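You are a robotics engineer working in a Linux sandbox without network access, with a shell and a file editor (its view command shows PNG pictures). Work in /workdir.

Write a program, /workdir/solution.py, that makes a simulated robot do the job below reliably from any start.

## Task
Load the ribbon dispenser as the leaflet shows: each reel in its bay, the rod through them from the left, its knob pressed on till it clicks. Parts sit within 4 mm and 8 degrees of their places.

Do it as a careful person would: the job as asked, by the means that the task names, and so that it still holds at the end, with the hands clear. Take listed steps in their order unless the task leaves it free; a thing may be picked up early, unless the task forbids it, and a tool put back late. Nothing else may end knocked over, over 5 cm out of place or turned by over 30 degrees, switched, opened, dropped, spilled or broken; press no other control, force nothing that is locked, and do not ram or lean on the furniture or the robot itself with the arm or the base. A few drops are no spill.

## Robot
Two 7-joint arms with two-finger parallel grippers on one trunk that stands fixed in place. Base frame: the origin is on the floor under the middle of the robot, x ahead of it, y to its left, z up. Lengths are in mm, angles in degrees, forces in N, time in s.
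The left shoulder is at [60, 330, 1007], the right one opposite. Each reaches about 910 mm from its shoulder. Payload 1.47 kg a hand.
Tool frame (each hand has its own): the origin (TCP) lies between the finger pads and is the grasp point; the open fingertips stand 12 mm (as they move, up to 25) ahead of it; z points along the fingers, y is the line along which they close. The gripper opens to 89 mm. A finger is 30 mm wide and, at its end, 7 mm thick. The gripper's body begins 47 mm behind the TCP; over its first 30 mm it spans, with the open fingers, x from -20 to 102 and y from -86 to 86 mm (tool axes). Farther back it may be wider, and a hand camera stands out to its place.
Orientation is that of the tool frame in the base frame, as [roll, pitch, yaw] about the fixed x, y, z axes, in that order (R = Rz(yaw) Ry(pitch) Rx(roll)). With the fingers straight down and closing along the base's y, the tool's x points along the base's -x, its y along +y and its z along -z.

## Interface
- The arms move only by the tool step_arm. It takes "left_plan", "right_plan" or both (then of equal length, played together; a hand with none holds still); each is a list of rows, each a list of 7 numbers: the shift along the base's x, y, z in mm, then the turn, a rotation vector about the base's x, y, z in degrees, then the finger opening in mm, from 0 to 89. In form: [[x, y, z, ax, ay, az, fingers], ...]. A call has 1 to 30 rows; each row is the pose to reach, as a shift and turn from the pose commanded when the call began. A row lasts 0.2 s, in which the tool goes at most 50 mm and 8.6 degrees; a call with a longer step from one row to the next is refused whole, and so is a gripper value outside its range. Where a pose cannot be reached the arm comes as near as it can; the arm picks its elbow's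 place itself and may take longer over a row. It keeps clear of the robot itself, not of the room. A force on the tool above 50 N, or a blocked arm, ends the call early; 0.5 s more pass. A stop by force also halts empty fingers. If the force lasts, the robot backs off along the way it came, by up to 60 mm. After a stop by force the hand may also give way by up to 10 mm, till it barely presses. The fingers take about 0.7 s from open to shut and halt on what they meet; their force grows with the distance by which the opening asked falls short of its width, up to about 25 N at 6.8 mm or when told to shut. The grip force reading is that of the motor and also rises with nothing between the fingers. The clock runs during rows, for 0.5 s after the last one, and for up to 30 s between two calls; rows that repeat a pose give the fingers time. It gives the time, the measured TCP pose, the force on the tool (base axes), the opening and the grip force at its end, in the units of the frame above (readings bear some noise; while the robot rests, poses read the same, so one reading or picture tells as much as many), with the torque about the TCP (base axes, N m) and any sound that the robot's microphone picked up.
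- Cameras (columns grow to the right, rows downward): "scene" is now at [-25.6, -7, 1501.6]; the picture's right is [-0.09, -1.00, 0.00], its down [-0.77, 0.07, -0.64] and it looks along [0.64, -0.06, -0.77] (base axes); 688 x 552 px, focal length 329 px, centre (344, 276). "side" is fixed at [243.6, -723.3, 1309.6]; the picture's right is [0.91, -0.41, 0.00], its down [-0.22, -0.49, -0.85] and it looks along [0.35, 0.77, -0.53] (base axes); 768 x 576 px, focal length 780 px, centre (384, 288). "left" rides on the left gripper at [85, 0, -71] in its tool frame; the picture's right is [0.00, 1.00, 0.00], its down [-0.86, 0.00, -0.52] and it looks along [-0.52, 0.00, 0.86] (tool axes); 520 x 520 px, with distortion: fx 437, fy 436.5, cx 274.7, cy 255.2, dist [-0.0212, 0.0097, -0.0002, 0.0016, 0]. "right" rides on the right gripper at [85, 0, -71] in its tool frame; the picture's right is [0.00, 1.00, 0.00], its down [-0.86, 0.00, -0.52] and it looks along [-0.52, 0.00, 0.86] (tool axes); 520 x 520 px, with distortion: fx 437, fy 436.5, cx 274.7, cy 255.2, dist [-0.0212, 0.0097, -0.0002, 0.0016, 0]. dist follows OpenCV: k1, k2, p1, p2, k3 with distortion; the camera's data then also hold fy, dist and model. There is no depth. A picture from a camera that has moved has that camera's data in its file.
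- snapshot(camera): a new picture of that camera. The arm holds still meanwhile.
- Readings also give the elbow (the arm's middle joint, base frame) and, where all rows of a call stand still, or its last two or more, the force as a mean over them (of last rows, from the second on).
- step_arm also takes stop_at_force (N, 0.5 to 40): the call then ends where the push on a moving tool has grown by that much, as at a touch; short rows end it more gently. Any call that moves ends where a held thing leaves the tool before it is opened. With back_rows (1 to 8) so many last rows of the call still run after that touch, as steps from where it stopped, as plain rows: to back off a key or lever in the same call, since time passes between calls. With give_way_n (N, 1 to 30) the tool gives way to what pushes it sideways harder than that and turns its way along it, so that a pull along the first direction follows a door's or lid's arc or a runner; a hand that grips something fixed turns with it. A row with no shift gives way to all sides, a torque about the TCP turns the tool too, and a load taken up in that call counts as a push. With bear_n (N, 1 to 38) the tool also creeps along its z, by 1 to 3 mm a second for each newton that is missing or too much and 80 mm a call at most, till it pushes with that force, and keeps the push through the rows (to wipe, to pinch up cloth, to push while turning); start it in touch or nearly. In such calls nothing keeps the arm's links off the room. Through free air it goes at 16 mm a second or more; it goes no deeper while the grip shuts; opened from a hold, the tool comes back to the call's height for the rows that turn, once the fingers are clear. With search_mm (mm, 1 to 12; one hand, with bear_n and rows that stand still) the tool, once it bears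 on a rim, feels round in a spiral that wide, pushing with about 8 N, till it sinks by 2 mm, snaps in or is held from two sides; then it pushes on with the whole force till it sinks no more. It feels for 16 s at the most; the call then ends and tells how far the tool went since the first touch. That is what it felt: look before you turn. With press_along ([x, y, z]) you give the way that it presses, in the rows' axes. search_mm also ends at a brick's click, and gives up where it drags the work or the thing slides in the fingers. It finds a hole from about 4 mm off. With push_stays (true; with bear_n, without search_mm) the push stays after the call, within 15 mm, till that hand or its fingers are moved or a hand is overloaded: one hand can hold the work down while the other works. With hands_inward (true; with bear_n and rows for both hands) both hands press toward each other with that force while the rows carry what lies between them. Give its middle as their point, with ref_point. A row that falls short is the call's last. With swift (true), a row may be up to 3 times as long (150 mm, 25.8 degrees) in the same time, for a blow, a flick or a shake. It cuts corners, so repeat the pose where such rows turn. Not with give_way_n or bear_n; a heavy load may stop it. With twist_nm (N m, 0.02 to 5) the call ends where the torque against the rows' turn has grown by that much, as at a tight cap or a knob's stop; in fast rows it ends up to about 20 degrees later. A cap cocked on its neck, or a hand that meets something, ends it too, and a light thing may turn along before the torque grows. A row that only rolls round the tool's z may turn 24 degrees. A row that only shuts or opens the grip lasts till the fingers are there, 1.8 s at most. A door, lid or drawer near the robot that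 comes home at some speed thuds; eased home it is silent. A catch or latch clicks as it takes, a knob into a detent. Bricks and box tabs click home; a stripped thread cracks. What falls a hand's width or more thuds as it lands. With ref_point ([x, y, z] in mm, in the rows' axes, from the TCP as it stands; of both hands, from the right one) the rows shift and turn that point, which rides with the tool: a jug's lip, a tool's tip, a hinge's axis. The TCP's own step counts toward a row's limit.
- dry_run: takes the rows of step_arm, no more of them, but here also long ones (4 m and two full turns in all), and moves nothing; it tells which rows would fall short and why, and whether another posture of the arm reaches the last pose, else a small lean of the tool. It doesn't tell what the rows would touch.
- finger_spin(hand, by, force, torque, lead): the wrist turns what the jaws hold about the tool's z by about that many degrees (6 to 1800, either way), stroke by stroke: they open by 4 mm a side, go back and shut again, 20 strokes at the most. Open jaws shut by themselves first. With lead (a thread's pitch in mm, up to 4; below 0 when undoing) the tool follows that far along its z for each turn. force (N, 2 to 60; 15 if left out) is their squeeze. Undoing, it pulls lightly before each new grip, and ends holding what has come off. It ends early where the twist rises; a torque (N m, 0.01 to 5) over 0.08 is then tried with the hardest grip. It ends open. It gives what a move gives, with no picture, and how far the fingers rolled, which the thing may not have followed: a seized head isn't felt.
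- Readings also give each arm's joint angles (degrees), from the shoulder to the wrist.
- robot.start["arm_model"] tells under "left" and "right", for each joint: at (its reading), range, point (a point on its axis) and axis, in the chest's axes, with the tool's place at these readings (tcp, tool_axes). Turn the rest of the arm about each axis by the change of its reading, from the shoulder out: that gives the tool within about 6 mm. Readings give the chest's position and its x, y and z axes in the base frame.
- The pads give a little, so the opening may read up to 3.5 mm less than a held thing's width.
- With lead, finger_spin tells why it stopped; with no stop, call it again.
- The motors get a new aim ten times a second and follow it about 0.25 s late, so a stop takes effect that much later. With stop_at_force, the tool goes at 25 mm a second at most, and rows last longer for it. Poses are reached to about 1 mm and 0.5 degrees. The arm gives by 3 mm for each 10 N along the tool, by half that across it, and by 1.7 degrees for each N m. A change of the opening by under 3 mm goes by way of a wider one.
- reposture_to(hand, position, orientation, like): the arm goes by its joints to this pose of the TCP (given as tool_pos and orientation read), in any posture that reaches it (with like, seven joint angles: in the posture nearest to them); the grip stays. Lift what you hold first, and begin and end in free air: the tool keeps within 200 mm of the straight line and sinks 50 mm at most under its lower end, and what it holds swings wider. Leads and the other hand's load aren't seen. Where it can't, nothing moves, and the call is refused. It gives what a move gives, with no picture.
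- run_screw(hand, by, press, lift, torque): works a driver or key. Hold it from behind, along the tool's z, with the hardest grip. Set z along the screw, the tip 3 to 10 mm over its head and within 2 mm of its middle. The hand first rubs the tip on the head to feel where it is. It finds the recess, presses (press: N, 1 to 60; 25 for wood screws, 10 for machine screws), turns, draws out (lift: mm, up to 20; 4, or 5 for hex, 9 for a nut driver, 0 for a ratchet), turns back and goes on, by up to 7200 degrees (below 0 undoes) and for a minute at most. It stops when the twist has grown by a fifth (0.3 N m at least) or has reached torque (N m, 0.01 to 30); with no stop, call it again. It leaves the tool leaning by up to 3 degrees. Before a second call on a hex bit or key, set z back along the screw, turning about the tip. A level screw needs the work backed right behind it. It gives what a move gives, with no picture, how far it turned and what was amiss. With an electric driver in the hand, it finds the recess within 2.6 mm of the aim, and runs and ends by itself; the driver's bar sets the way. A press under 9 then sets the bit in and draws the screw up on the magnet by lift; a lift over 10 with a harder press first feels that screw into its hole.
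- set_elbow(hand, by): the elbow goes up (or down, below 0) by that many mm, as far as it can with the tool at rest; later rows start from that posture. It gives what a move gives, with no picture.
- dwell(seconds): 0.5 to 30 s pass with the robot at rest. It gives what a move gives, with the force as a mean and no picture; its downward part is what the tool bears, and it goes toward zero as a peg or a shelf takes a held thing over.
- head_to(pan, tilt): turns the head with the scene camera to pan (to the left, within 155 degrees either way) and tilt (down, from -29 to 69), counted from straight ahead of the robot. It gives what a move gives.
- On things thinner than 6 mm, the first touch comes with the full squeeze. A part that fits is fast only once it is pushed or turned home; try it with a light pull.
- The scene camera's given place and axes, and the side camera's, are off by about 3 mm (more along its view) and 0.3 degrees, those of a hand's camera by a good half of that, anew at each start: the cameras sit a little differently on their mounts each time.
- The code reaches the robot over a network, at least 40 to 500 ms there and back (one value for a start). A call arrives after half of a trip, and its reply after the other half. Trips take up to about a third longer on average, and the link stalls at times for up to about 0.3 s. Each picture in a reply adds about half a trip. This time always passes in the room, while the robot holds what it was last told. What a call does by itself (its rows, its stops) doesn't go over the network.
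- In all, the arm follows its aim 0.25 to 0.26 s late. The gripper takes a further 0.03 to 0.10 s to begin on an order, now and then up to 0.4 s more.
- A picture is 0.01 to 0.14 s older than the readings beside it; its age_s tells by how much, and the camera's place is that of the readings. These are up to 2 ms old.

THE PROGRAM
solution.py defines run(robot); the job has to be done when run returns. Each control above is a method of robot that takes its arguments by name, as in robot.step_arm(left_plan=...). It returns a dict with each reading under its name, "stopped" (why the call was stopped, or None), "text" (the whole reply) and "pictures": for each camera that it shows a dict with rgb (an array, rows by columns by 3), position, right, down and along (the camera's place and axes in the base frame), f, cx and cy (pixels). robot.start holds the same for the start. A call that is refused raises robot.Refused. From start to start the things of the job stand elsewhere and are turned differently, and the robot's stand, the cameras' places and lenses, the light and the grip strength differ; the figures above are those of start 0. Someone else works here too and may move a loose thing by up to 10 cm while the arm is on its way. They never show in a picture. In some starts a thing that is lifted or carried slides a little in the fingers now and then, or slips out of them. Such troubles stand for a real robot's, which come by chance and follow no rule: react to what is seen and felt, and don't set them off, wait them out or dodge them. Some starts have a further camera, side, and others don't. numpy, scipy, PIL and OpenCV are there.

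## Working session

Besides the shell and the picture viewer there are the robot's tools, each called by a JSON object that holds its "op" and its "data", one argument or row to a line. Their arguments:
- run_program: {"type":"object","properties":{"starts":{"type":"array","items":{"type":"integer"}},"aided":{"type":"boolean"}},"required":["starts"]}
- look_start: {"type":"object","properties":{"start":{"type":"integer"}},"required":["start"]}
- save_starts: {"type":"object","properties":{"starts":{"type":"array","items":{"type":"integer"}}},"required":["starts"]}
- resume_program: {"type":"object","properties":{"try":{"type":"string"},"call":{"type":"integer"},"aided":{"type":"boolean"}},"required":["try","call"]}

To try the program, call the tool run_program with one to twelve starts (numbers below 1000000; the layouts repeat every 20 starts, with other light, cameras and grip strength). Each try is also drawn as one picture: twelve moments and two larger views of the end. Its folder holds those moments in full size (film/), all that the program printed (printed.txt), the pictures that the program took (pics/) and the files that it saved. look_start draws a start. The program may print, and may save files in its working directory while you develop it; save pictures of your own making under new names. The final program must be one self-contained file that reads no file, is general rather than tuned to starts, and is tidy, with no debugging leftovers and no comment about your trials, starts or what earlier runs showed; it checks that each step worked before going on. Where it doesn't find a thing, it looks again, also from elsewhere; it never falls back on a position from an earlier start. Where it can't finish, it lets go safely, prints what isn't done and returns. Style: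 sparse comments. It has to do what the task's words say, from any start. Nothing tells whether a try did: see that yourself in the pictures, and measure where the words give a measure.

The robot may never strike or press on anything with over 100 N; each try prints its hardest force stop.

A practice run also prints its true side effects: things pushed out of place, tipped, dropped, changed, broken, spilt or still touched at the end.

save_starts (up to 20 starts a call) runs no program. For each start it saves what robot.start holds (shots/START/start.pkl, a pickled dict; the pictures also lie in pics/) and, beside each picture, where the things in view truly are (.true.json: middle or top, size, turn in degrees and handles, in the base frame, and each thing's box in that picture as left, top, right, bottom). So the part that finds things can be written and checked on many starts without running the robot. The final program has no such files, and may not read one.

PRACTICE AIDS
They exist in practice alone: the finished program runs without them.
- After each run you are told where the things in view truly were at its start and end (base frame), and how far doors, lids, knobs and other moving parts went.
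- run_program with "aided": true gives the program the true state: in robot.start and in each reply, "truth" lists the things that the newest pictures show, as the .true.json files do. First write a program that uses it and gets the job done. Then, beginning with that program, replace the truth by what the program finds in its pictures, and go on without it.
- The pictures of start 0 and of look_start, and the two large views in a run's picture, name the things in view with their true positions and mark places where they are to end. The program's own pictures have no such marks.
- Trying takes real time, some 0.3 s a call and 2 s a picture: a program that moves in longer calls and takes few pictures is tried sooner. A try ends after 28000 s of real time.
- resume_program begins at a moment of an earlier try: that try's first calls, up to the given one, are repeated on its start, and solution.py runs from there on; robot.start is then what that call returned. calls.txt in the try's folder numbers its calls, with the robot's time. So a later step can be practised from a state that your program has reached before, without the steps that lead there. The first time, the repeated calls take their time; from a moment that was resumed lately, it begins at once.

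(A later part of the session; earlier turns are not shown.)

```bash
cd /workdir; cat dev/p2_see.py
```

```text
from p1_geom import *  #IMPORT


class Camera:
    """How a camera is off its given place; while that is not yet measured, it is rough."""

    def __init__(self, rough=False):
        self.error, self.rough = Pose(), rough


class View:
    """One picture, with the means to find and measure bodies in it."""

    def __init__(self, picture, camera, given, bodies, hands):
        self.camera, self.given, self.bodies, self.hands = camera, given, bodies, hands
        self.f = np.array([picture['f'], picture.get('fy', picture['f'])], float)
        self.c = np.array([picture['cx'], picture['cy']], float)
        rgb = np.asarray(picture['rgb'], np.float32)
        self.extent = np.array(rgb.shape[1::-1])
        if 'dist' in picture:
            K = np.r_[np.c_[np.diag(self.f), self.c], [Z]]
            maps = cv2.initUndistortRectifyMap(K, np.array(picture['dist'], float), None, K,
                                               rgb.shape[1::-1], cv2.CV_32FC1)
            rgb = cv2.remap(rgb, *maps, cv2.INTER_CUBIC, borderMode=cv2.BORDER_REPLICATE).clip(0, 255)
        self.rgb = rgb  #DEV
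        self.light = cv2.GaussianBlur((rgb / 255) ** 2.2, (0, 0), 0.7)
        log = np.log(cv2.GaussianBlur(rgb, (0, 0), 0.9) + 10)
        self.chroma, self.bright = log[..., ::2] - log[..., 1:2], log.mean(2)
        self.colours = {}

    @property
    def pose(self):
        return self.given @ self.camera.error

    def project(self, points):
        q = self.pose.inv() @ points
        return q[..., :2] / np.maximum(q[..., 2:], 1) * self.f + self.c

    def cast(self, pixel, z):
        pose = self.pose
        ray = pose.R @ np.r_[(pixel - self.c) / self.f, 1]
        return pose.p + ray * (z - pose.p[2]) / min(ray[2], -0.05)

    def scale(self, point):
        return self.f[0] / max((self.pose.inv() @ point)[2], 50)

    def sample(self, image, uv):
        u, v = np.clip(np.round(uv), 0, self.extent - 1).astype(int).T
        return image[v, u]

    def shows(self, points, *but):
        eye, uv = self.pose.p, self.project(points)
        seen = ((uv > 5) & (uv < self.extent - 6)).all(1)
        covers = [(b.shape, b.pose, -0.25) for b in self.bodies if b.local and b not in but]
        for shape, pose, grow in covers + [(shape, pose, 1.5) for shape, pose in self.hands]:
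            back = pose.inv()
            seen[seen] = ~shape.hides(back @ eye, back @ points[seen], grow)
        return seen

    def outline(self, body, pose, alone=False):
        """The body's edge points that should show, their pixels and their normals in the picture."""
        eye = pose.inv() @ self.pose.p
        points, tangents = body.shape.edges(eye)
        seen = ~body.shape.hides(eye, points)
        if not alone:
            seen[seen] = self.shows(pose @ points[seen], body)
        points, ahead = pose @ points[seen], pose @ (points + 0.1 * tangents)[seen]
        uv = self.project(points)
        return points, uv, unit(self.project(ahead) - uv)[:, ::-1] * (-1, 1)

    def edges(self, uv, normal, reach):
        """How far along each normal the four clearest edges lie, and how clear they are."""
        offsets = np.arange(-reach - 1.5, reach + 1.6, 0.5)
        profile = 0
        for aside in (-1.5, 0, 1.5):
            at = (uv + aside * normal[:, ::-1] * (-1, 1))[:, None] + offsets[:, None] * normal[:, None]
            at = at.astype(np.float32)
            profile += cv2.remap(self.light, at[..., 0], at[..., 1], cv2.INTER_CUBIC,
                                 borderMode=cv2.BORDER_REPLICATE)
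        slope = size(profile[:, 2:] - profile[:, :-2])
        before, here, after = slope[:, :-2], slope[:, 1:-1], slope[:, 2:]
        contrast = here / (size(profile[:, 2:-2]) + 0.1)
        clear = np.where((here >= before) & (here > after), contrast / (contrast + 0.08), 0)
        exact = offsets[2:-2] + 0.25 * np.clip((before - after) / (before - 2 * here + after - 1e-9), -1, 1)
        best = np.argsort(-clear, 1)[:, :4]
        return np.take_along_axis(exact, best, 1), np.take_along_axis(clear, best, 1)

    def colour(self, tint):
        """How like a tint each pixel is: log red/green, log blue/green, and the spread of both."""
        if tint not in self.colours:
            like = np.clip(2 - size((self.chroma - tint[:2]) / tint[2:]), 0, 1)
            if size(tint[:2]) < 0.2:
                like *= np.clip((self.bright - np.percentile(self.bright, 80) + 0.9) * 2, 0, 1)
            self.colours[tint] = like.astype(np.float32)
        return self.colours[tint]

    def table(self, near):
        """The pixels that have the colour of the table top round a point."""
        cells = lattice(*[np.arange(-120, 121, 6)] * 2, [0]) + (*near[:2], TABLE)
        chroma = self.sample(self.chroma, self.project(cells[self.shows(cells)]))
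        if len(chroma) < 50:
            raise Trouble('the table does not show')
        greenest = chroma[chroma[:, 0] <= np.percentile(chroma[:, 0], 40)]
        return size((self.chroma - np.median(greenest, 0)) / (0.08, 0.12)) < 1

    def vacancy(self, target):
        """A test for points near target: do they keep clear of all that shows and has no model?"""
        table = self.table(target.pose.p)
        known = [b for b in self.bodies if b is target or b.local and (b.level or b.carrier)]

        def bare(points):
            uv = self.project(points)
            free = self.sample(table, uv) | ((uv < 0) | (uv > self.extent)).any(1)
            for shape, pose in [(b.shape, b.pose) for b in known] + self.hands:
                free[~free] = shape.hides(pose.inv() @ self.pose.p, pose.inv() @ points[~free], 3)
            return free

        def vacant(points):
            points = points[points[:, 2] < TABLE + 68]
            for share in (0, 0.5, 1):
                points = points[~bare(points - share * np.outer(points[:, 2] - TABLE, Z))]
            return len(points) < 3
        return vacant

    def match(self, body):
        """From 0 to 1: how well the picture bears out the body's pose."""
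        _, uv, normal = self.outline(body, body.pose)
        skin, moat = (self.sample(self.colour(body.tint), self.project(points[self.shows(points, body)]))
                      for points in (body.pose @ body.shape.skin, body.pose @ body.shape.moat))
        if len(uv) < 15:
            return 0.0
        offset, clear = self.edges(uv, normal, 2)
        tinted = min(1, 0.3 + 1.4 * (skin.sum() + 0.5) / (len(skin) + 1))
        apart = 1 - 0.5 * moat.sum() / (len(moat) + 1)
        return (clear * np.exp(-0.5 * offset ** 2)).max(1).mean() * tinted * apart

    def spots(self, body, near, within, most):
        """Places on the table where there is a patch of the body's colour and size."""
        family = [b for b in self.bodies if body in (b, b.carrier)]
        like, r = np.max([self.colour(b.tint) for b in family], 0), body.radius * self.scale(near)
        patch = cv2.GaussianBlur(like, (0, 0), 0.6 * r) - cv2.GaussianBlur(like, (0, 0), 1.5 * r)
        peaks = (patch > 0.06) & (patch >= cv2.dilate(patch, np.ones((int(r) * 2 + 1,) * 2)))
        v, u = np.nonzero(peaks)
        places = [self.cast(np.array([u[i], v[i]]), TABLE + body.middle) for i in np.argsort(-patch[v, u])]
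        places = [p for p in places if size((p - near)[:2]) < within]
        return [p for p in places if self.shows(p[None] + 8 * Z, *family)[0]][:most]

    def evidence(self, body, blur):
        """Maps of edges in eight directions, and one of the body's colour."""
        feature = np.dstack([self.bright, 1.5 * self.chroma]).astype(np.float32)
        gx, gy = (cv2.Sobel(feature, cv2.CV_32F, *d) / 8 for d in ((1, 0), (0, 1)))
        along = [size(gx * np.cos(t) + gy * np.sin(t)) for t in np.arange(8) * np.pi / 8]
        maps, kernel = [], np.ones((int(blur) * 2 + 1,) * 2)
        for i in range(8):
            edge = np.maximum(along[i] - along[i - 4], 0).astype(np.float32)
            maps.append(cv2.GaussianBlur(cv2.dilate(edge / (edge + 0.03), kernel), (0, 0), blur))
        return np.array(maps + [self.colour(body.tint)])

    def guesses(self, body, maps, spot, lies, span, step):
        """The best place round a spot for each way the body may lie."""
        camera, found = self.pose, []
        square = lattice(*[np.arange(-span, span + 0.1, step)] * 2, [0])
        for R, heights in lies:
            rise = body.middle if isinstance(body, Stand) else 0
            centres = [self.cast(self.project(spot), TABLE + h + rise) - rise * Z for h in heights]
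            places = np.vstack([square + c for c in centres])
            pose = Pose(np.mean(centres, 0), R)
            points, _, normal = self.outline(body, pose, alone=True)
            skip = len(points) // 100 + 1
            kind = np.round(np.arctan2(normal[::skip, 1], normal[::skip, 0]) * 8 / np.pi).astype(int) % 8
            n, m = len(kind), len(body.shape.skin)
            spokes = (np.r_[points[::skip], pose @ body.shape.skin] - pose.p) @ camera.R
            q = (camera.inv() @ places).astype(np.float32)[:, None] + spokes.astype(np.float32)
            u, v = (np.clip(q[..., i] / q[..., 2] * self.f[i] + self.c[i] + 0.5, 0, self.extent[i] - 1).astype(int)
                    for i in (0, 1))
            score = maps[np.r_[kind, [8] * m], v, u] @ np.r_[[1 / n] * n, [0.4 / m] * m]
            found.append((score.max(), Pose(places[score.argmax()], R)))
        return found

    def choose(self, body, guesses, reach, needed):
        before, best = body.local, (needed, None)
        for _, pose in sorted(guesses, key=lambda guess: -guess[0])[:6]:
            body.pose = pose
            fit([body], [self], (reach + 3, 4, 2))
            best = max(best, (self.match(body), body.local), key=lambda pair: pair[0])
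        body.local = best[1] or before
        self.best = best[0]  #DEV
        return best[1] is not None

    def find(self, body, near, within, needed):
        step = 4.0 if body.level else 2.5
        blur = max(1.0, 0.5 * step * self.scale(near))
        maps, guesses = self.evidence(body, blur), []
        for spot in self.spots(body, near, within, 6 if isinstance(body, Rod) else 2):
            guesses += self.guesses(body, maps, spot, body.lies(), 0.7 * body.radius, step)
        return self.choose(body, guesses, max(3, 2 * blur), needed)

    def find_near(self, body, rotations):
        middle = body.pose.p
        lies = [(R, middle[2] - TABLE + np.array([-5, 0, 5])) for R in rotations]
        guesses = self.guesses(body, self.evidence(body, 3), middle, lies, 16, 2)
        return self.choose(body, guesses, 6, body.sure)

    def hole(self, knob):
        """Above 0 if the end of the knob that faces the camera is the one with the hole."""
        eye = knob.pose.inv() @ self.pose.p
        inner, outer = (self.sample(self.bright, self.project(knob.pose @ knob.shape.ring(12 * np.sign(eye[0]), r)[0]))
                        for r in (2.5, 6.6))
        return np.median(outer) - np.median(inner) - 0.15

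    def find_leaflet(self, leaflet, near):
        lies = [(turn(yaw * Z), [0.0]) for yaw in range(-105, -74, 3)]
        guesses = self.guesses(leaflet, self.evidence(leaflet, 1.5), near, lies, 220, 6)
        return self.choose(leaflet, guesses, 3, 0.4)


def best_step(J, offsets, clear, prior, moved, reach):
    """Of many starting points, the step that lays the most model edges on picture edges."""
    n, k = J.shape
    outer = (J[:, :, None] * J[:, None]).reshape(n, -1)
    scatter = np.linalg.cholesky(np.linalg.inv(J.T @ J * k / n / (reach / 2) ** 2 + 4 * np.diag(prior)))
    steps = np.random.default_rng(0).normal(size=(60 if reach > 2 else 1, k)) @ scatter.T
    steps[0] = 0
    for width in np.geomspace(max(0.8, reach / 3), 0.7, 7):
        miss = (offsets - (steps @ J.T)[..., None]).astype(np.float32)
        like = clear * np.exp(-0.5 * (miss / np.float32(width)) ** 2)
        pick = like.argmax(2)[..., None]
        miss, weight = (np.take_along_axis(a, pick, 2)[..., 0] for a in (miss, like))
        stiffness = (weight @ outer).reshape(-1, k, k) + np.diag(prior)
        steps += np.linalg.solve(stiffness, ((weight * miss) @ J - prior * (moved + steps))[..., None])[..., 0]
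    return steps[(weight.sum(1) - (moved + steps) ** 2 @ prior).argmax()]


def fit(bodies, views, reaches=(5, 3, 2), camera=None):
    """Moves the bodies, and the camera on its mount if one is given, till model and picture edges agree."""
    n = 6 * len(bodies)
    rough = not camera and any(view.camera.rough for view in views)
    slack = [(20, 20, 4 if rough else 0.001, 0.001, 0.001, 20) if b.level else (10, 10, 10, 8, 8, 8) for b in bodies]
    for body in bodies:
        if body.level:
            body.drop()
    prior = 1 / np.r_[np.ravel(slack), [2.5] * 3 + [0.2] * 3 if camera else []] ** 2
    for reach in reaches:
        found = []
        for view, (i, body) in itertools.product(views, enumerate(bodies)):
            points, uv, normal = view.outline(body, body.pose)
            if len(uv):
                q, lean = view.pose.inv() @ points, normal * view.f
                pull = np.c_[lean, -(lean * q[:, :2]).sum(1) / q[:, 2]] / q[:, 2:]
                outer = pull @ view.pose.R.T
                J = np.zeros((len(uv), len(prior)))
                J[:, 6 * i:6 * i + 6] = np.c_[outer, np.radians(np.cross(points - body.pose.p, outer))]
                if view.camera is camera:
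                    J[:, n:] = -np.c_[pull, np.radians(np.cross(q, pull))]
                found.append((J, *view.edges(uv, normal, reach)))
        if not found:
            return
        moved = np.r_[np.zeros(n), Pose().step_to(camera.error) if camera else []]
        step = best_step(*map(np.vstack, zip(*found)), prior, moved, reach)
        for body, pose in [(b, b.pose.nudged(step[6 * i:6 * i + 6])) for i, b in enumerate(bodies)]:
            body.pose = pose
        if camera:
            camera.error = camera.error @ Pose().nudged(step[n:])


def fingertip(gap):
    return np.interp(gap, (0, 22, 54, 62, 75, 89), (24.5, 25, 22.2, 21, 17.5, 12))


def hand_boxes(gap):
    """The gripper as boxes in the tool frame; the first two are the ends of the fingers."""
    tip, y = fingertip(gap), gap / 2
    boxes = [(-15, 15, y, y + 7, tip - 22, tip), (-15, 15, y, y + 17, tip - 45, tip - 16),
             (-20, 20, y, y + 42, -80, tip - 45)]
    boxes = [(x0, x1, side * y0, side * y1, z0, z1) for x0, x1, y0, y1, z0, z1 in boxes for side in (1, -1)]
    return boxes + [(-40, 40, -50, 50, -110, -60), (-50, 50, -50, 50, -300, -100),
                    (-78, -40, -30, 30, -155, -95), (50, 102, -16, 16, -100, -55)]


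def hand_shape(gap, parts):
    shape = Shape()
    for box in hand_boxes(gap)[:parts]:
        shape.box(*box, edges=False)
    return shape


@functools.lru_cache(None)
def hand_points(gap):
    return np.vstack([lattice(*[np.linspace(a, b, int(abs(b - a) / (6 if i < 2 else 20)) + 2)
                                for a, b in np.reshape(box, (3, 2))]) for i, box in enumerate(hand_boxes(gap))])


def make_parts():  #DEV
    return [Stand(), Reel('red reel', 18, -34.6, (1.0, 0.07, 0.25, 0.12)), Reel('pink reel', 34, -4.0, (0.43, 0.11, 0.11, 0.09)), Reel('purple reel', 26, 30.6, (0.28, 0.44, 0.11, 0.14)), Rod(), Knob(), Leaflet()]  #DEV
```

```bash
cd /workdir; cat dev/p3_arm.py
```

```text
from p2_see import *  #IMPORT


def tool(yaw, tilt=0.0):
    """Fingers down with the camera toward yaw; tilt raises the camera's side."""
    return turn(yaw * Z) @ turn(-tilt * Y) @ np.diag([1.0, -1, -1])


def placing(grip, point, direction):
    """The tool pose that sets a part, held at grip, on point with its axis along direction."""
    side = np.sign(grip.axis[0])
    R = tool(heading(side * direction), heading(side * grip.axis[::2]))
    R = swing(R @ grip.axis, direction) @ R
    return Pose(point - R @ grip.p, R)


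def camera_pose(picture):
    axes = np.c_[picture['right'], picture['down'], picture['along']]
    return Pose(picture['position'], Rotation.from_matrix(axes).as_matrix())


class Link:
    """Calls the robot, keeps its latest readings and listens for a click."""

    def __init__(self, robot):
        self.robot, self.readings, self.clicked = robot, robot.start, False

    def __call__(self, control, **arguments):
        try:
            reply = getattr(self.robot, control)(**arguments)
        except self.robot.Refused as refusal:
            raise Trouble(f'{control} was refused: {refusal}')
        if control != 'snapshot':
            self.readings = reply
        self.clicked |= any(sound in str(reply.get('heard')) for sound in ('snap', 'click'))
        dev_call(control, arguments, reply)  #DEV
        return reply


class Arm:
    def __init__(self, link, name):
        self.link, self.name = link, name
        self.sense = 1 if name == 'right' else -1
        start = link.readings
        self.model = {key: np.array(value) for key, value in start['arm_model'][name].items()}
        self.chest = np.array(start['chest position'])
        self.shoulder = self.chest + self.model['point'][0]
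        self.rest = Pose((350, -430 * self.sense, TABLE + 290), tool(70 * self.sense))
        self.camera = Camera(rough=True)
        self.mount = self.pose.inv() @ camera_pose(link('snapshot', camera=name)['pictures'][name])
        self.aim, self.opening, self.load, self.width = self.pose, 89, None, 0

    def read(self, key):
        return np.array(self.link.readings[f'{self.name}_{key}'], float)

    @property
    def pose(self):
        return Pose(self.read('tool_pos'), Rotation.from_euler('xyz', self.read('orientation'), True).as_matrix())

    @property
    def gap(self):
        return float(self.read('finger_gap'))

    def forward(self, joints):
        model, link, points, axes = self.model, Pose(self.chest), [], []
        for axis, point, angle in zip(unit(model['axis']), model['point'], joints - model['at']):
            points.append(link @ point)
            axes.append(link.R @ axis)
            R = turn(axis * angle)
            link = link @ Pose(point - R @ point, R)
        return link @ Pose(model['tcp'], model['tool_axes'].T), np.array(points), np.array(axes)

    def posture(self, goal):
        """Joint angles for goal with the elbow up, or None."""
        bearing = heading(goal.p - self.shoulder)
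        joints = np.array([self.sense * bearing, 25, 0, 100, 0, 55, self.sense * wrap(bearing - goal.yaw)])
        for _ in range(25):
            pose, points, axes = self.forward(joints)
            miss = pose.step_to(goal) * np.repeat([1, 3.5], 3)
            if size(miss) < 1:
                joints[6] = wrap(joints[6])
                return joints
            J = np.c_[np.radians(np.cross(axes, pose.p - points)), 3.5 * axes].T
            J[:, 2] = 0
            change = np.linalg.solve(J.T @ J + 0.03 * np.eye(7), J.T @ miss)
            joints += change * min(1, 20 / np.abs(change).max())
        return None

    def reaches(self, goal, spare=1.0):
        wrist = goal @ (-150 * Z) - self.shoulder
        joints, (low, high) = self.posture(goal + 15 * spare * unit(wrist)), self.model['range'].T
        return joints is not None and np.minimum(joints - low, high - joints).min() > 18 * spare

    def spin(self, pose, wrist=0.0):
        """The tool's yaw, counted so that the last joint never has to pass its stop."""
        middle = heading(pose.p - self.shoulder) - self.sense * wrist
        return middle + wrap(heading(np.cross(Z, pose.R[:, 1])) - middle)

    def path(self, start, goal, speed=28.0):
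        first = self.spin(start, self.read('joint angles')[6] if start is self.aim else 0)
        spin = self.spin(goal) - first
        if size(goal.p - start.p) < 80 and abs(wrap(spin)) < 15:
            spin = wrap(spin)
        upright = turn(-first * Z) @ start.R
        lean = angles(turn(-(first + spin) * Z) @ goal.R @ upright.T)
        n = int(max(size(goal.p - start.p) / speed, (abs(spin) + size(lean)) / 5.3)) + 1
        t = np.arange(1, n + 1) / n
        return [Pose(start.p + (goal.p - start.p) * s, turn((first + spin * s) * Z) @ turn(lean * s) @ upright)
                for s in t - 0.09 * np.sin(2 * np.pi * t)]

    def play(self, poses, **stops):
        """Runs through poses; tells whether it got to their end."""
        while poses:
            part, poses = poses[:30], poses[30:]
            rows = [[*map(float, self.aim.step_to(pose)), self.opening] for pose in part]
            stopped = self.link('step_arm', **{f'{self.name}_plan': rows}, **stops)['stopped']
            miss = part[-1].step_to(self.pose)
            short = size(miss[:3]) > 12 or size(miss[3:]) > 4
            self.aim = self.pose if stopped or short else part[-1]
            if stopped or short:
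                if self.load:
                    self.link('dwell', seconds=0.5)
                    self.check_load()
                return False
        return True

    def move(self, *goals):
        poses = [self.aim]
        for goal in goals:
            if size(poses[-1].step_to(goal)) > 0.5:
                poses += self.path(poses[-1], goal, 22 if self.load else 28)
        if not self.play(poses[1:] + poses[-1:] * 2):
            raise Trouble(f'the {self.name} arm was stopped on its way')
        self.aim = self.aim.nudged(0.5 * self.aim.step_to(self.pose))
        self.check_load()

    def settle(self, goal, within, across=np.zeros(3)):
        """Corrects the pose; along the direction across it has to be three times as exact."""
        for _ in range(8):
            miss = self.pose.step_to(goal)
            if max(np.abs(miss[:3]).max(), 3 * abs(miss[:3] @ across), 1.6 * size(miss[3:])) < within:
                break
            if size(miss) > 6:
                self.move(goal)
            elif not self.play([self.aim.nudged(0.7 * miss)] * 2):
                raise Trouble(f'the {self.name} arm was stopped')

    def feel(self, shift, force=3.0, speed=2.0):
        """A straight move that ends at a touch; tells whether it went all the way."""
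        n = int(size(shift) / speed) + 1
        free = self.play([self.aim + shift * i / n for i in range(1, n + 1)], stop_at_force=force)
        self.check_load()
        return free

    def relax(self):
        """Takes back any push that the hand exerts."""
        self.play([self.pose] * 3)
        self.check_load()

    def fingers(self, opening):
        self.opening = opening
        if abs(self.gap - opening) > 2:
            self.play([self.aim] * 3)

    def take(self, body, width):
        self.fingers(0)
        if abs(self.gap - width) > 4:
            self.fingers(min(89, width + 22))
            raise Trouble(f'the fingers missed the {body.name}')
        body.ride(self)
        self.load, self.width = body, self.gap

    def release(self, carrier=None):
        body, self.load = self.load, None
        body.ride(carrier)
        self.fingers(min(89, int(self.width) + 20))

    def check_load(self):
        if self.load and self.gap < self.width - 8:
            body = self.load
            self.release()
            body.drop()
            raise Trouble(f'the {body.name} slipped out of the fingers')

    def straighten(self):
        """Takes the rest pose with the elbow up."""
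        orientation = Rotation.from_matrix(self.rest.R).as_euler('xyz', True)
        self.link('reposture_to', hand=self.name, position=self.rest.p.tolist(),
                  orientation=orientation.tolist(), like=self.posture(self.rest).tolist())
        self.aim = self.pose
```

```bash
cd /workdir; sed -n 1,345p dev/p4_job.py
```

```text
from p3_arm import *  #IMPORT


class Workplace:
    """Looks for things, and moves the hands and what they hold among them."""

    def __init__(self, robot):
        self.link = Link(robot)
        self.arms = self.left, self.right = Arm(self.link, 'left'), Arm(self.link, 'right')
        self.stand, self.rod, self.knob, self.leaflet = Stand(), Rod(), Knob(), Leaflet()
        self.reels = [Reel('red reel', 18, -34.6, (1.0, 0.07, 0.25, 0.12)),
                      Reel('pink reel', 34, -4.0, (0.43, 0.11, 0.11, 0.09)),
                      Reel('purple reel', 26, 30.6, (0.28, 0.44, 0.11, 0.14))]
        self.bodies = [self.stand, *self.reels, self.rod, self.knob, self.leaflet]
        self.middle, self.overview, self.map, self.tried = np.array([620, -50, TABLE + 25]), None, None, []

    def other(self, arm):
        return self.left if arm is self.right else self.right

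    def nearest(self, point):
        """The arms, free ones first and then by their distance."""
        return sorted(self.arms, key=lambda arm: (bool(arm.load), size((arm.shoulder - point)[:2])))

    def loaded(self):
        return [body for body in self.bodies if body.carrier is self.stand]

    def on_axis(self, x, z=HOLE):
        return self.stand.pose @ (x, 0, z)

    def snap(self, arm=None):
        name = arm.name if arm else 'scene'
        self.link('dwell', seconds=0.5)
        picture = self.link('snapshot', camera=name)['pictures'][name]
        given = camera_pose(picture)
        if arm:
            given.p = arm.pose @ arm.mount.p
            arm.check_load()
        hands = [(hand_shape(a.gap, 6 if a is arm else 10), a.pose) for a in self.arms]
        return View(picture, arm.camera if arm else Camera(), given, self.bodies, hands)

    def points(self, arm, pose, gap=None):
        points = hand_points(round(arm.gap) if gap is None else gap)
        return pose @ (np.r_[points, arm.load.local @ arm.load.shape.corners] if arm.load else points)

    def clear(self, points, margin, but=()):
        for body in self.bodies:
            if body.local and body not in but and not body.held:
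                needed = max(margin, 15) if body is self.leaflet else margin
                near = body.pose.inv() @ points
                near = near[size(near) < size(body.shape.corners).max() + needed]
                if len(near) and body.shape.distance(near) < needed:
                    return False
        return points[:, 2].min() > TABLE + min(margin, 2)

    def apart(self, points, arm, pose):
        return hand_shape(arm.gap, 10).distance(pose.inv() @ points) > 35

    def raised(self, arm, pose):
        return pose + Z * max(0, TABLE + 95 - self.points(arm, pose)[:, 2].min())

    def travel(self, arm, goal, alone=True):
        """Up over everything on the table, across and gently down."""
        if alone:
            self.park(self.other(arm))
        start, end = self.raised(arm, arm.aim), self.raised(arm, goal)
        for wary, shift in itertools.product((True, False), lattice([0, -60, -130], [0], [0, 40])):
            way = arm.path(start + shift, end + shift)[::2]
            if all(self.clear(self.points(arm, pose), 5) and (not wary or arm.reaches(pose, 0.1)) for pose in way):
                break
        else:
            raise Trouble(f'there is no free way for the {arm.name} hand')
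        if end.p[2] < goal.p[2] + 12:
            return arm.move(start, start + shift, end + shift, end, goal)
        arm.move(start, start + shift, end + shift, end)
        if not arm.feel(goal.p - arm.aim.p, 6, 5):
            raise Trouble(f'the {arm.name} hand met something on its way down')

    def park(self, arm):
        if size(arm.pose.step_to(arm.rest)) > 15:
            self.travel(arm, arm.rest, alone=False)
            if abs(arm.read('joint angles')[2]) > 20 and not arm.load:
                arm.straighten()

    def look(self, arm, target, toward, distance=215, slope=58, beside=()):
        """A picture of target, taken looking toward a heading or as near to it as the arm can."""
        self.unload(arm)
        choices = []
        for aside, steeper, yaw in lattice(range(-180, 180, 15), (-10, 0, 12), range(-100, 101, 50)):
            sight = turn((toward + aside) * Z) @ turn((slope + steeper) * Y) @ X
            R = tool(toward + aside + 180 + yaw)
            R = swing(R @ arm.mount.R[:, 2], sight) @ R
            cost = abs(aside) + abs(steeper) + between(R[:, 2], -Z)
            choices.append((cost, Pose(target - distance * sight - R @ arm.mount.p, R)))
        for _, pose in sorted(choices, key=lambda choice: choice[0]):
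            points = self.points(arm, pose, 89)
            if (points[:, 2].min() > TABLE + 70 and self.clear(points, 15) and arm.reaches(pose)
                    and all(self.apart(points, self.other(arm), there) for there in beside)):
                arm.opening = 89
                self.travel(arm, pose, alone=not beside)
                return self.snap(arm)
        raise Trouble(f'the {arm.name} camera cannot get a view')

    def survey(self):
        for arm in self.arms:
            self.park(arm)
        self.overview = self.snap()

    def hints(self, body):
        if body.local:
            yield body.pose.p[:2]
        for _ in range(2):
            self.survey()
            yield from (spot[:2] for spot in self.overview.spots(body, self.middle, 480, 2))
        yield from (self.middle + lattice([0], [150, -150, 0, 300, -300], [0]))[:, :2]

    def locate(self, body, hand=None, side=0):
        """Finds a body with a hand camera; gives the arm and its picture."""
        for n, hint in enumerate(self.hints(body), side):
            spot = np.r_[hint, TABLE + body.middle]
            for _ in range(2):
                arm = self.nearest(spot)[0]
                if hand and not hand.load and size((hand.shoulder - spot)[:2]) < 725:
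                    arm = hand
                view = self.look(arm, spot, arm.sense * (-50, -130, 60)[n % 3], 230)
                if not self.search(body, view, spot):
                    break
                off, spot[:2] = size((body.pose.p - spot)[:2]), body.pose.p[:2]
                if off < 45:
                    return arm, view
        raise Trouble(f'the {body.name} was not found')

    def search(self, body, view, spot):
        there = self.track(body, view)
        moved = view.find(body, spot, 170, view.match(body) + 0.02 if there else body.sure)
        if moved and body is self.stand:
            self.orient([view])
        if moved: dev_note('search', body, view)  #DEV
        return there or moved

    def likeliest(self, body, poses, views):
        """Of several poses of a body, takes the one that suits it and its contents best."""
        family, found = [b for b in self.bodies if body in (b, b.carrier)], []
        for body.pose in poses:
            fit([body], views)
            found.append((sum(view.match(b) for view in views for b in family), body.pose))
        body.pose = max(found, key=lambda pair: pair[0])[1]
        dev_print('likeliest', np.array([m for m, _ in found]))  #DEV

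    def orient(self, views):
        self.likeliest(self.stand, [self.stand.pose @ flat((0, 0, 0), yaw) for yaw in (0, 180)], views)

    def track(self, body, view, reach=8):
        """Refits a body near where it should be; tells whether it is there."""
        if not body.local:
            return False
        before = body.local
        fit([body], [view], (reach, 5, 2))
        dev_note('track', body, view)  #DEV
        if view.match(body) > body.sure:
            return True
        body.local = before
        return False

    def follow(self, body, view, within=10):
        before = body.pose
        if not self.track(body, view, 14) or size(before.p - body.pose.p) > within:
            raise Trouble(f'the {body.name} is not where it was')

    def calibrate(self, arm):
        """Finds how the camera sits on the hand, from three views of the stand."""
        if not arm.camera.rough:
            return
        stand = self.stand
        seen, view = self.locate(stand, arm)
        views = [view] if seen is arm else []
        for toward in (-50, -150, 80)[len(views):]:
            views.append(self.look(arm, self.on_axis(0, 25), arm.sense * toward))
            self.follow(stand, views[-1], 12)
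        fit([stand], views, (12, 6, 4, 2), arm.camera)
        arm.camera.rough = False
        self.orient(views)
        fit([stand], views, (4, 2), arm.camera)
        dev_note(f'calibrate {Pose().step_to(arm.camera.error)}', stand, *views)  #DEV
        if min(view.match(stand) for view in views) < stand.sure:
            arm.camera = Camera(rough=True)
            raise Trouble('the views of the stand disagree')

    def room(self, but=None):
        """Maps how far each cell of the table is from its edge and from anything on it; gives the free cells."""
        self.survey()
        view, cells = self.overview, lattice(*GRID, [TABLE])
        free = view.sample(view.table(self.stand.pose.p), view.project(cells))
        if but:
            back = but.pose.inv()
            free |= but.shape.hides(back @ view.pose.p, back @ cells, 12)
        free = cv2.medianBlur(free.reshape(len(GRID[0]), -1).astype(np.uint8), 3)
        # The table's front face looks like 20 mm more of its top.
        free[5:] &= (np.cumsum(free, 0) > 5)[5:]
        self.map = CELL * cv2.distanceTransform(np.pad(free, 1), cv2.DIST_L2, 5)[1:-1, 1:-1]
        dev_image('room', self.map)  #DEV
        if self.map.max() < 20:
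            raise Trouble('no free part of the table shows')
        return cells[self.map.ravel() > 15]

    def space(self, points):
        return self.map[tuple(np.searchsorted(GRID[i][:-1], points[..., i] - CELL / 2) for i in (0, 1))]

    def stretch(self, points):
        return np.max([size((points - arm.shoulder)[..., :2]) for arm in self.arms], 0)

    def grips(self, body):
        """Tool poses that close across a round part's diameter, the firmest first."""
        pose, tip, choices = body.pose, fingertip(2 * body.radius), []
        line = np.linspace(*body.grip, 12)
        lying = abs(pose.axis[2]) < 0.85
        bottom = (pose @ body.shape.ring(0, body.radius)[0])[:, 2].min() - body.grip[1] * abs(pose.axis[2])
        floor = bottom + body.sunk if lying and bottom > TABLE + 5 else max(bottom, TABLE) + 2.5
        across, deep = lattice(np.arange(-18, 18.1, 1.5), np.arange(-3, 19, 1.0)).T
        for yaw, tilt in lattice((pose.yaw, pose.yaw + 180) if lying else range(0, 360, 30), range(-30, 61, 10)):
            R = tool(yaw, tilt)
            R = swing(R[:, 1], unit(R[:, 1] - pose.axis * (pose.axis @ R[:, 1]))) @ R
            x, _, z = pose.axis @ R
            covered = (np.clip((16 - np.abs(across[:, None] + x * line)) / 2, 0, 1)
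                       * np.clip((deep[:, None] - z * line + 1) / 7, 0, 1)).mean(1)
            places = pose.p - np.c_[across, 0 * deep, tip - deep] @ R.T
            lowest = places[:, 2] + tip * R[2, 2] - 15 * abs(R[2, 0]) - (body.radius + 18) * abs(R[2, 1])
            worth = covered - 0.01 * np.abs(across) - 0.004 * abs(tilt - body.tilt) - 0.003 * np.abs(deep - 8)
            good = np.flatnonzero((lowest >= floor) & (covered > 0.25))
            while len(good):
                best = good[worth[good].argmax()]
                choices.append((worth[best], Pose(places[best], R)))
                good = good[size(places[good] - places[best]) > (2.5 if lying else 6)]
        return [pose for _, pose in sorted(choices, key=lambda choice: -choice[0])]

    def fits(self, body, pose, margin):
        """Whether the hand has room there, both shut on the body and opened."""
        width = round(2 * body.radius)
        return all(self.clear(pose @ hand_points(gap), margin, [body]) for gap in (width, width + 22))

    def plan(self, arm, body, uses, suits):
        """A grip that suits, and is free here and at one of the tool poses that uses gives for it."""
        known = {}

        def reaches(pose):
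            key = (*pose.R.round(1).ravel(), *pose.p // 50)
            if key not in known:
                known[key] = arm.reaches(pose, 0.8) and arm.reaches(self.raised(arm, pose), 0.4)
            return known[key]

        for pose in self.grips(body):
            if reaches(pose) and suits(pose) and self.fits(body, pose, 2):
                if any(reaches(use) and self.fits(body, use, 2) for use in uses(pose.inv() @ body.pose)):
                    return pose
        return None

    def pick(self, arm, body, view, uses):
        """Takes a part that view shows; tells whether there was a grip for it."""
        opening, vacant = round(2 * body.radius) + 22, view.vacancy(body)
        cradled = abs(body.pose.axis[2]) < 0.12 and body.pose.p[2] > TABLE + body.radius + 5

        def roomy(pose):
            return cradled and pose.R[2, 2] < -0.92 or all(
                vacant(pose @ (hand_points(opening) - back * Z)) for back in (0, 25, 48))

        pose = self.plan(arm, body, uses, lambda pose: not any(pose.near(t, 30, 25) for t in self.tried) and roomy(pose))
        if pose is None:
            return False
        self.unload(arm)
        self.park(self.other(arm))
        self.tried.append(pose)
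        arm.opening = opening
        self.travel(arm, pose @ Pose(-48 * Z))
        close, before = self.snap(arm), body.pose
        self.follow(body, close, 12)
        fit([body], [close, view], (5, 3, 2))
        if close.match(body) < body.sure:
            self.follow(body, close)
        dev_note('pick', body, close, view)  #DEV
        pose = self.plan(arm, body, uses, functools.partial((pose + (body.pose.p - before.p)).near, mm=6, degrees=8))
        if pose is None:
            raise Trouble(f'the {body.name} cannot be gripped as planned')
        arm.move(pose @ Pose(-32 * Z))
        if not arm.feel(pose.p - arm.pose.p, 4, 4):
            arm.move(pose @ Pose(-48 * Z))
            raise Trouble(f'the fingers met something at the {body.name}')
        arm.settle(pose, 1.0)
        arm.take(body, 2 * body.radius)
        self.tried.clear()
        body.local.p[1] = 0
        self.withdraw(arm)
        return True

    def threaded(self, body):
        """How far the rod is into the stand, or the knob on the rod's end."""
        x, y, z = self.stand.pose.inv() @ body.pose @ ((TIP if body is self.rod else 12) * X)
        depth = x + WALL if body is self.rod else TIP - SHOULDER - WALL - x
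        return depth if size((y, z - HOLE)) < 8 and depth < TIP else -np.inf

    def withdraw(self, arm):
        """Raises the hand. A rod or knob is first drawn off; a knob that pulls the stand along is left on."""
        stand, knob = self.stand, self.knob
        while arm.load in (self.rod, knob) and self.threaded(arm.load) > -4:
            length = 9 if arm.load is knob else self.threaded(self.rod) + 10
            if not arm.feel(-length * arm.load.pose.axis, 10, 2):
                raise Trouble(f'the {arm.load.name} does not come free')
            if arm.load is knob:
                view = self.snap(arm)
                self.measure_load(arm, view)
                dragged = stand.pose + (knob.pose.p - stand.pose @ knob.place.p) * (X + Y)
                self.likeliest(stand, [stand.pose, dragged], [view])
                dev_print('pulled', stand.pose.inv() @ knob.pose.p, self.link.clicked)  #DEV
                if self.threaded(knob) > 12:
                    arm.release(stand)
        rise = self.raised(arm, arm.aim).p[2] - arm.aim.p[2]
        if rise > 1:
            arm.move(arm.aim + min(rise, 12) * Z, arm.aim + rise * Z)

    def measure_load(self, arm, view):
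        """Finds how the held part sits in the fingers."""
        body = arm.load
        if not self.track(body, view, 14):
            pivot = body.pose.R.T @ arm.pose.R[:, 1]
            if not view.find_near(body, [body.pose.R @ turn(pivot * pitch) for pitch in range(-60, 61, 6)]):
                raise Trouble(f'the {body.name} does not show in the fingers')
            dev_note('slid', body, view)  #DEV

    def free_spots(self):
        """Free places that both hands reach, the roomiest first."""
        cells, spots = self.room(), []
        worth = 4 * np.minimum(self.space(cells), 55) - 3 * np.maximum(self.stretch(cells) - 700, 0)
        worth -= 0.1 * self.stretch(cells)
        for _ in range(4):
            spots.append(cells[worth.argmax()])
            worth[size(cells - spots[-1]) < 30] -= 1000
        return spots

    def on_side(self, body, spots, grip):
        yaws = (-90, -60, -120, 90, 60, 120) if body is self.rod else (20, 50, -10, 90, -50, -90, 130)
        poses = [placing(grip, spot + (body.radius + 0.5) * Z, turn(yaw * Z) @ X) for spot in spots for yaw in yaws]
        return [pose for pose in poses if self.space(pose @ grip @ body.shape.skin).min() > 8]

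    def on_end(self, body, spots, grip):
        turns = [swing(R @ grip.axis, np.sign(R[2] @ grip.axis) * Z) @ R for R in map(tool, (0, 90, -90))]
        return [Pose(spot + (body.grip[1] + 1) * Z - R @ grip.p, R)
                for spot in spots for R in turns if body is not self.rod]
```

```bash
cd /workdir; sed -n 346,670p dev/p4_job.py
```

```text
    def unload(self, arm, spots=None):
        """Lays what the hand holds on the table: on its side, on end or else as it hangs."""
        body = arm.load
        if not body:
            return
        spots = spots or self.free_spots()
        self.track(body, self.snap(arm), 14)
        hanging = [Pose(spot, tool(yaw)) for spot in spots for yaw in (0, 90, -90)]
        hanging = [pose + (TABLE + 1 - self.points(arm, pose)[:, 2].min()) * Z for pose in hanging]
        for pose in self.on_side(body, spots, body.local) + self.on_end(body, spots, body.local) + hanging:
            if arm.reaches(pose, 0.5) and self.fits(body, pose, 0) and self.clear(self.points(arm, pose + 5 * Z), 2):
                self.travel(arm, pose + 15 * Z)
                if arm.feel(-11 * Z):
                    arm.feel(-8 * Z, 1.8, 0.6)
                arm.relax()
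                arm.release()
                return self.withdraw(arm)
        raise Trouble(f'there is no place to put the {body.name} down')

    def fetch(self, body, arms, uses):
        """Has one of arms hold a part for one of its uses, if need be by way of the table; gives both."""
        for _ in range(4):
            spots = None
            if not body.carrier:
                view = self.examine(body, arms[0])
                if not any(self.pick(arm, body, view, uses) for arm in arms):
                    spots = self.free_spots()
                    if not any(self.pick(arm, body, view, functools.partial(lay, body, spots))
                               for lay in (self.on_side, self.on_end) for arm in self.nearest(body.pose.p)):
                        self.tried.clear()
                        break
            arm = body.carrier
            for n, pose in enumerate(uses(body.local) if arm in arms else []):
                if arm.reaches(pose, 0.5) and self.fits(body, pose, 0):
                    return arm, n
            self.unload(arm, spots)
        raise Trouble(f'no hand can grip the {body.name}')

    def examine(self, body, hand):
        """Finds a part; of the knob, also the end with the hole."""
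        arm, view = self.locate(body, hand)
        for _ in range(2 if body is self.knob else 0):
            pose = body.pose
            close = self.look(arm, pose.p, pose.yaw if arm.sense * pose.axis[1] < 0 else pose.yaw + 180, 190, 48)
            if not self.search(body, close, pose.p) or size(pose.p - body.pose.p) > 14:
                raise Trouble('the knob is not where it was')
            fit([body], [view, close])
            self.face_knob(close)
            if abs(body.pose.axis @ close.pose.R[:, 2]) > 0.4:
                break
        return view

    def face_knob(self, view):
        """Tells the knob's two ends apart; gives whether they were the other way round."""
        knob = self.knob
        wrong = (view.hole(knob) > 0) != (knob.pose.axis @ (view.pose.p - knob.pose.p) > 0)
        if wrong:
            knob.pose = knob.pose @ flat((0, 0, 0), 180)
        dev_note(f'hole {view.hole(knob):.2f}', knob, view)  #DEV
        return wrong


class Job(Workplace):
    def prepare(self):
        for arm in self.arms:
            arm.fingers(89)
            arm.straighten()
        for pan, tilt in ((0, 52), (-12, 46), (12, 58)):
            self.link('head_to', pan=pan, tilt=tilt)
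            self.survey()
            for spot in self.overview.spots(self.stand, self.middle, 350, 2):
                if self.overview.find_leaflet(self.leaflet, spot + 150 * X):
                    dev_note('leaflet', self.leaflet, self.overview)  #DEV
                    self.stand.pose = flat((*spot[:2], TABLE), -90)
                    return
        raise Trouble('the stand and its leaflet were not found')

    def handy(self):
        return abs(wrap(self.stand.pose.yaw + 90)) < 20 and self.stretch(self.stand.pose.p) < 715

    def set_stand(self):
        """Brings the stand where both hands reach it, with its left end to the left."""
        stand = self.stand
        near = self.nearest(stand.pose.p)[0]
        self.calibrate(near)
        cells = self.room(stand)
        if not self.handy() or self.space(stand.pose @ stand.foot).min() < 15:
            space = self.space(cells[:, None] + flat((0, 0, 0), -90) @ stand.foot).min(1)
            worth = (3 * np.minimum(space, 30) + np.minimum(space, 70) - 0.2 * size(cells - stand.pose.p)
                     - 2 * np.maximum(self.stretch(cells) - 650, 0))
            self.carry_stand(flat(cells[worth.argmax()], -90))
            if not self.other(near).camera.rough:
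                self.verify()
        self.calibrate(self.other(near))
        if not self.handy():
            raise Trouble('the stand is not in its working place')

    def carry_stand(self, place):
        stand, family = self.stand, [self.stand, *self.loaded()]
        goals = place, flat(place.p, stand.pose.yaw + wrap(place.yaw - stand.pose.yaw) / 3)
        for goal, tilt, arm, end in itertools.product(goals, (0, 15, -15), self.nearest(stand.pose.p), (180, 0)):
            grip = Pose(43 * Z, tool(end, tilt))
            if all(arm.reaches(pose @ grip + up * Z, spare) and self.clear(pose @ grip @ hand_points(89), 5, family)
                   for pose in (stand.pose, goal) for up, spare in ((0, 0.8), (75, 0.4))):
                break
        else:
            raise Trouble('no hand can carry the stand')
        self.unload(arm)
        self.park(self.other(arm))
        arm.opening, target = 89, goal @ grip
        self.travel(arm, stand.pose @ grip + 75 * Z)
        self.follow(stand, self.snap(arm))
        arm.move(stand.pose @ grip + 35 * Z)
        if not arm.feel(-35 * Z, 5, 4):
            raise Trouble('the fingers met something at the stand')
        arm.settle(stand.pose @ grip, 1.0)
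        arm.take(stand, 60)
        way = arm.path(arm.aim, target)
        lift = 8 if min(self.space(pose @ stand.local @ stand.foot).min() for pose in way) > 10 else 75
        if all(self.clear(self.points(arm, pose + lift * Z), 3) for pose in way):
            arm.move(arm.aim + lift * Z, target + lift * Z, target + 8 * Z)
        else:
            self.travel(arm, target + 8 * Z)
        self.let_go(arm, 14)

    def let_go(self, arm, depth):
        """Lowers what the hand holds till it touches down, and leaves it there."""
        body = arm.load
        arm.feel(-depth * Z, 3, 1.5)
        arm.release()
        body.drop()
        self.withdraw(arm)

    def refit(self, arm):
        """Measures the held part and the stand in one new picture."""
        view = self.snap(arm)
        self.measure_load(arm, view)
        self.follow(self.stand, view)
        return view

    def load_reel(self, reel):
        stand = self.stand

        def seats(grip):
            return [placing(grip, stand.pose @ reel.place.p + Z, side * np.sign(grip.axis[0]) * stand.pose.axis)
                    for side in (-1, 1)]

        arm, side = self.fetch(reel, self.arms[::-1], seats)
        self.travel(arm, seats(reel.local)[side] + 62 * Z)
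        for aside in (0, 0.7, -0.7):
            self.refit(arm)
            along = stand.pose.axis
            arm.settle(seats(reel.local)[side] + 50 * Z + -reel.place.p[0] / 15 * along, 1.0)
            entered = arm.feel(-27 * Z, 3, 3)
            if entered:
                self.refit(arm)
            goal = seats(reel.local)[side] + aside * along
            for height, depth in ((21, 3), (18, 3.5)):
                if entered:
                    arm.settle(goal + height * Z, 0.9, along)
                    entered = arm.feel(-depth * Z, 2.5, 0.5)
            if entered and arm.feel(-10 * Z, 4, 1.5):
                arm.feel(-6 * Z, 2.5, 0.6)
            if (stand.pose.inv() @ reel.pose.p)[2] < SEAT + 5:
                arm.release(stand)
                arm.move(arm.aim + 75 * Z)
                return self.verify(arm)
            arm.move(arm.aim + 25 * Z, goal + 62 * Z)
        raise Trouble(f'the {reel.name} does not go into its bay')

    def seated(self, part, view):
        part.local = part.place
        seen = self.track(part, view)
        askew = between(part.local.axis, part.place.axis)
        dev_note(f'verify {askew:.1f}', part, view)  #DEV
        return seen and size(part.local.p - part.place.p) < 3.5 and askew < 6

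    def verify(self, hand=None):
        """Finds the stand anew and checks what it holds; a part that is amiss in three views counts as loose."""
        doubtful = self.loaded()
        for side in range(3):
            view = self.locate(self.stand, hand, side)[1]
            doubtful = [part for part in doubtful if not self.seated(part, view)]
            if not doubtful:
                return
        for part in doubtful:
            part.ride(None)
        raise Trouble('not in place: ' + ', '.join(part.name for part in doubtful))

    def thread_rod(self):
        stand, rod, arm, full = self.stand, self.rod, self.left, TIP - SHOULDER

        def entered(grip, depth):
            return placing(grip, self.on_axis(depth - WALL - TIP, HOLE - 0.5), stand.pose.axis)

        self.fetch(rod, [arm], lambda grip: [entered(grip, full + 2)] if grip.axis[0] > 0 else [])
        self.travel(arm, entered(rod.local, -18) + 50 * Z)
        self.measure_load(arm, self.snap(arm))
        sweep = [entered(rod.local, depth) + up * Z for depth in (-18, 60, full) for up in (0, 50)]
        self.follow(stand, self.look(self.right, self.on_axis(-70, 45), stand.pose.yaw + 145, 310, 38, sweep))
        self.travel(arm, entered(rod.local, -18), alone=False)
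        own, view = self.snap(arm), self.snap(self.right)
        self.measure_load(arm, own)
        self.follow(stand, view)
        droops = [Pose(rod.pose.p, turn(pitch * arm.pose.R[:, 1]) @ rod.pose.R) for pitch in range(-6, 7, 2)]
        self.likeliest(rod, droops, [own, view])
        dev_note('rod', rod, own, view)  #DEV
        if min(own.match(rod), view.match(rod)) < rod.sure:
            raise Trouble('the views of the rod disagree')
        depths = -6, 14, 55, 95, 112, full - 0.5
        arm.settle(entered(rod.local, depths[0]), 0.5)
        for before, depth in zip(depths, depths[1:]):
            if not arm.feel((depth - before) * stand.pose.axis, 6, 2.5):
                raise Trouble('the rod met something on its way in')
            self.follow(stand, self.snap(self.right), 3)
            arm.settle(entered(rod.local, depth), 0.8)
        arm.release(stand)
        self.withdraw(arm)
        if not self.seated(rod, self.snap(self.right)):
            self.verify(self.right)

    def back_rod(self):
        """Sets the left hand's shut fingertips against the rod's head."""
        arm, along = self.left, self.stand.pose.axis
        self.unload(arm)
        stop = Pose(R=turn(self.stand.pose.R @ (-30 * Y)) @ tool(self.stand.pose.yaw + 90))
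        finger = (0, 7 * np.sign(stop.R[:, 1] @ along), fingertip(0))
        stop.p = self.on_axis(-WALL - 2 * SHOULDER - 9) - stop.R @ finger
        arm.fingers(0)
        self.travel(arm, stop, alone=False)
        arm.settle(stop, 1.0)
        arm.feel(9.5 * along, 2.5, 1)

    def press_knob(self):
        stand, knob, arm = self.stand, self.knob, self.right

        def off_wall(grip, gap):
            return placing(grip, self.on_axis(WALL + 12 + gap, knob.place.p[2]), -stand.pose.axis)

        self.fetch(knob, [arm], lambda grip: [off_wall(grip, -2)])
        self.travel(arm, off_wall(knob.local, 30) + 45 * Z)
        if self.face_knob(self.refit(arm)):
            raise Trouble('the knob is held the wrong way round')
        self.travel(arm, off_wall(knob.local, 30))
        self.back_rod()
        self.refit(arm)
        along, self.link.clicked = stand.pose.axis, False
        arm.settle(off_wall(knob.local, 21), 0.5)
        if not arm.feel(-11 * along, 4, 1):
            raise Trouble('the knob does not slide onto the rod')
        for _ in range(14):
            if self.link.clicked or size(arm.read('ft_force')) > 22:
                break
            arm.feel(-2 * along, 20, 0.7)
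        arm.relax()
        self.left.move(self.left.aim + -12 * along)
        for hand in self.arms:
            self.withdraw(hand)
        if knob.carrier is not stand:
            raise Trouble('the knob is not fast')

    def draw_out(self, arm):
        if arm.load is self.stand:
            self.let_go(arm, arm.pose.p[2] - TABLE - 35)
        else:
            self.withdraw(arm)

    def recover(self, afresh):
        """Draws the hands out and up and looks at the stand again; afresh also empties them."""
        for arm in self.arms:
            with contextlib.suppress(Trouble):
                arm.relax()
        for arm in self.arms:
            self.draw_out(arm)
        for arm in self.arms if afresh else []:
            self.unload(arm)
        if self.stand.local:
            self.verify()

    def remaining(self):
        """The steps that are still to do, in their order."""
        steps = [('finding the stand', self.prepare, self.stand.local),
                 ('setting the stand', self.set_stand, not any(arm.camera.rough for arm in self.arms) and self.handy())]
        steps += [(f'loading the {reel.name}', functools.partial(self.load_reel, reel), reel in self.loaded())
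                  for reel in self.reels]
        steps += [('threading the rod', self.thread_rod, self.rod in self.loaded()),
                  ('pressing the knob on', self.press_knob, self.knob in self.loaded())]
        return [(name, step) for name, step, done in steps if not done]

    def work(self):
        failures, shaken = collections.Counter(), False
        while self.knob not in self.loaded():
            name, step = self.remaining()[0]
            try:
                if shaken:
                    self.recover(afresh=failures[name] in (3, 6))
                    shaken = False
                else:
                    step()
            except Trouble as trouble:
                print(f'While {name}: {trouble}.')
                dev_trouble(trouble)  #DEV
                failures[name], shaken = failures[name] + 1, True
                if failures[name] > 7:
                    raise
        self.verify(self.right)

    def leave(self):
        """Empties and parks the hands, as far as that can be done."""
        for step, arm in itertools.product((self.draw_out, self.unload, self.park), self.arms):
            with contextlib.suppress(Trouble):
                step(arm)


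def run(robot):
    job = Job(robot)
    dev_start(job)  #DEV
    try:
        job.work()
        print('The dispenser is loaded.')
    except Trouble as trouble:
        print(f'Stopped, since {trouble}. Not done:', ', '.join(name for name, _ in job.remaining()) or 'the last check')
    job.leave()
    dev_end(job)  #DEV
```

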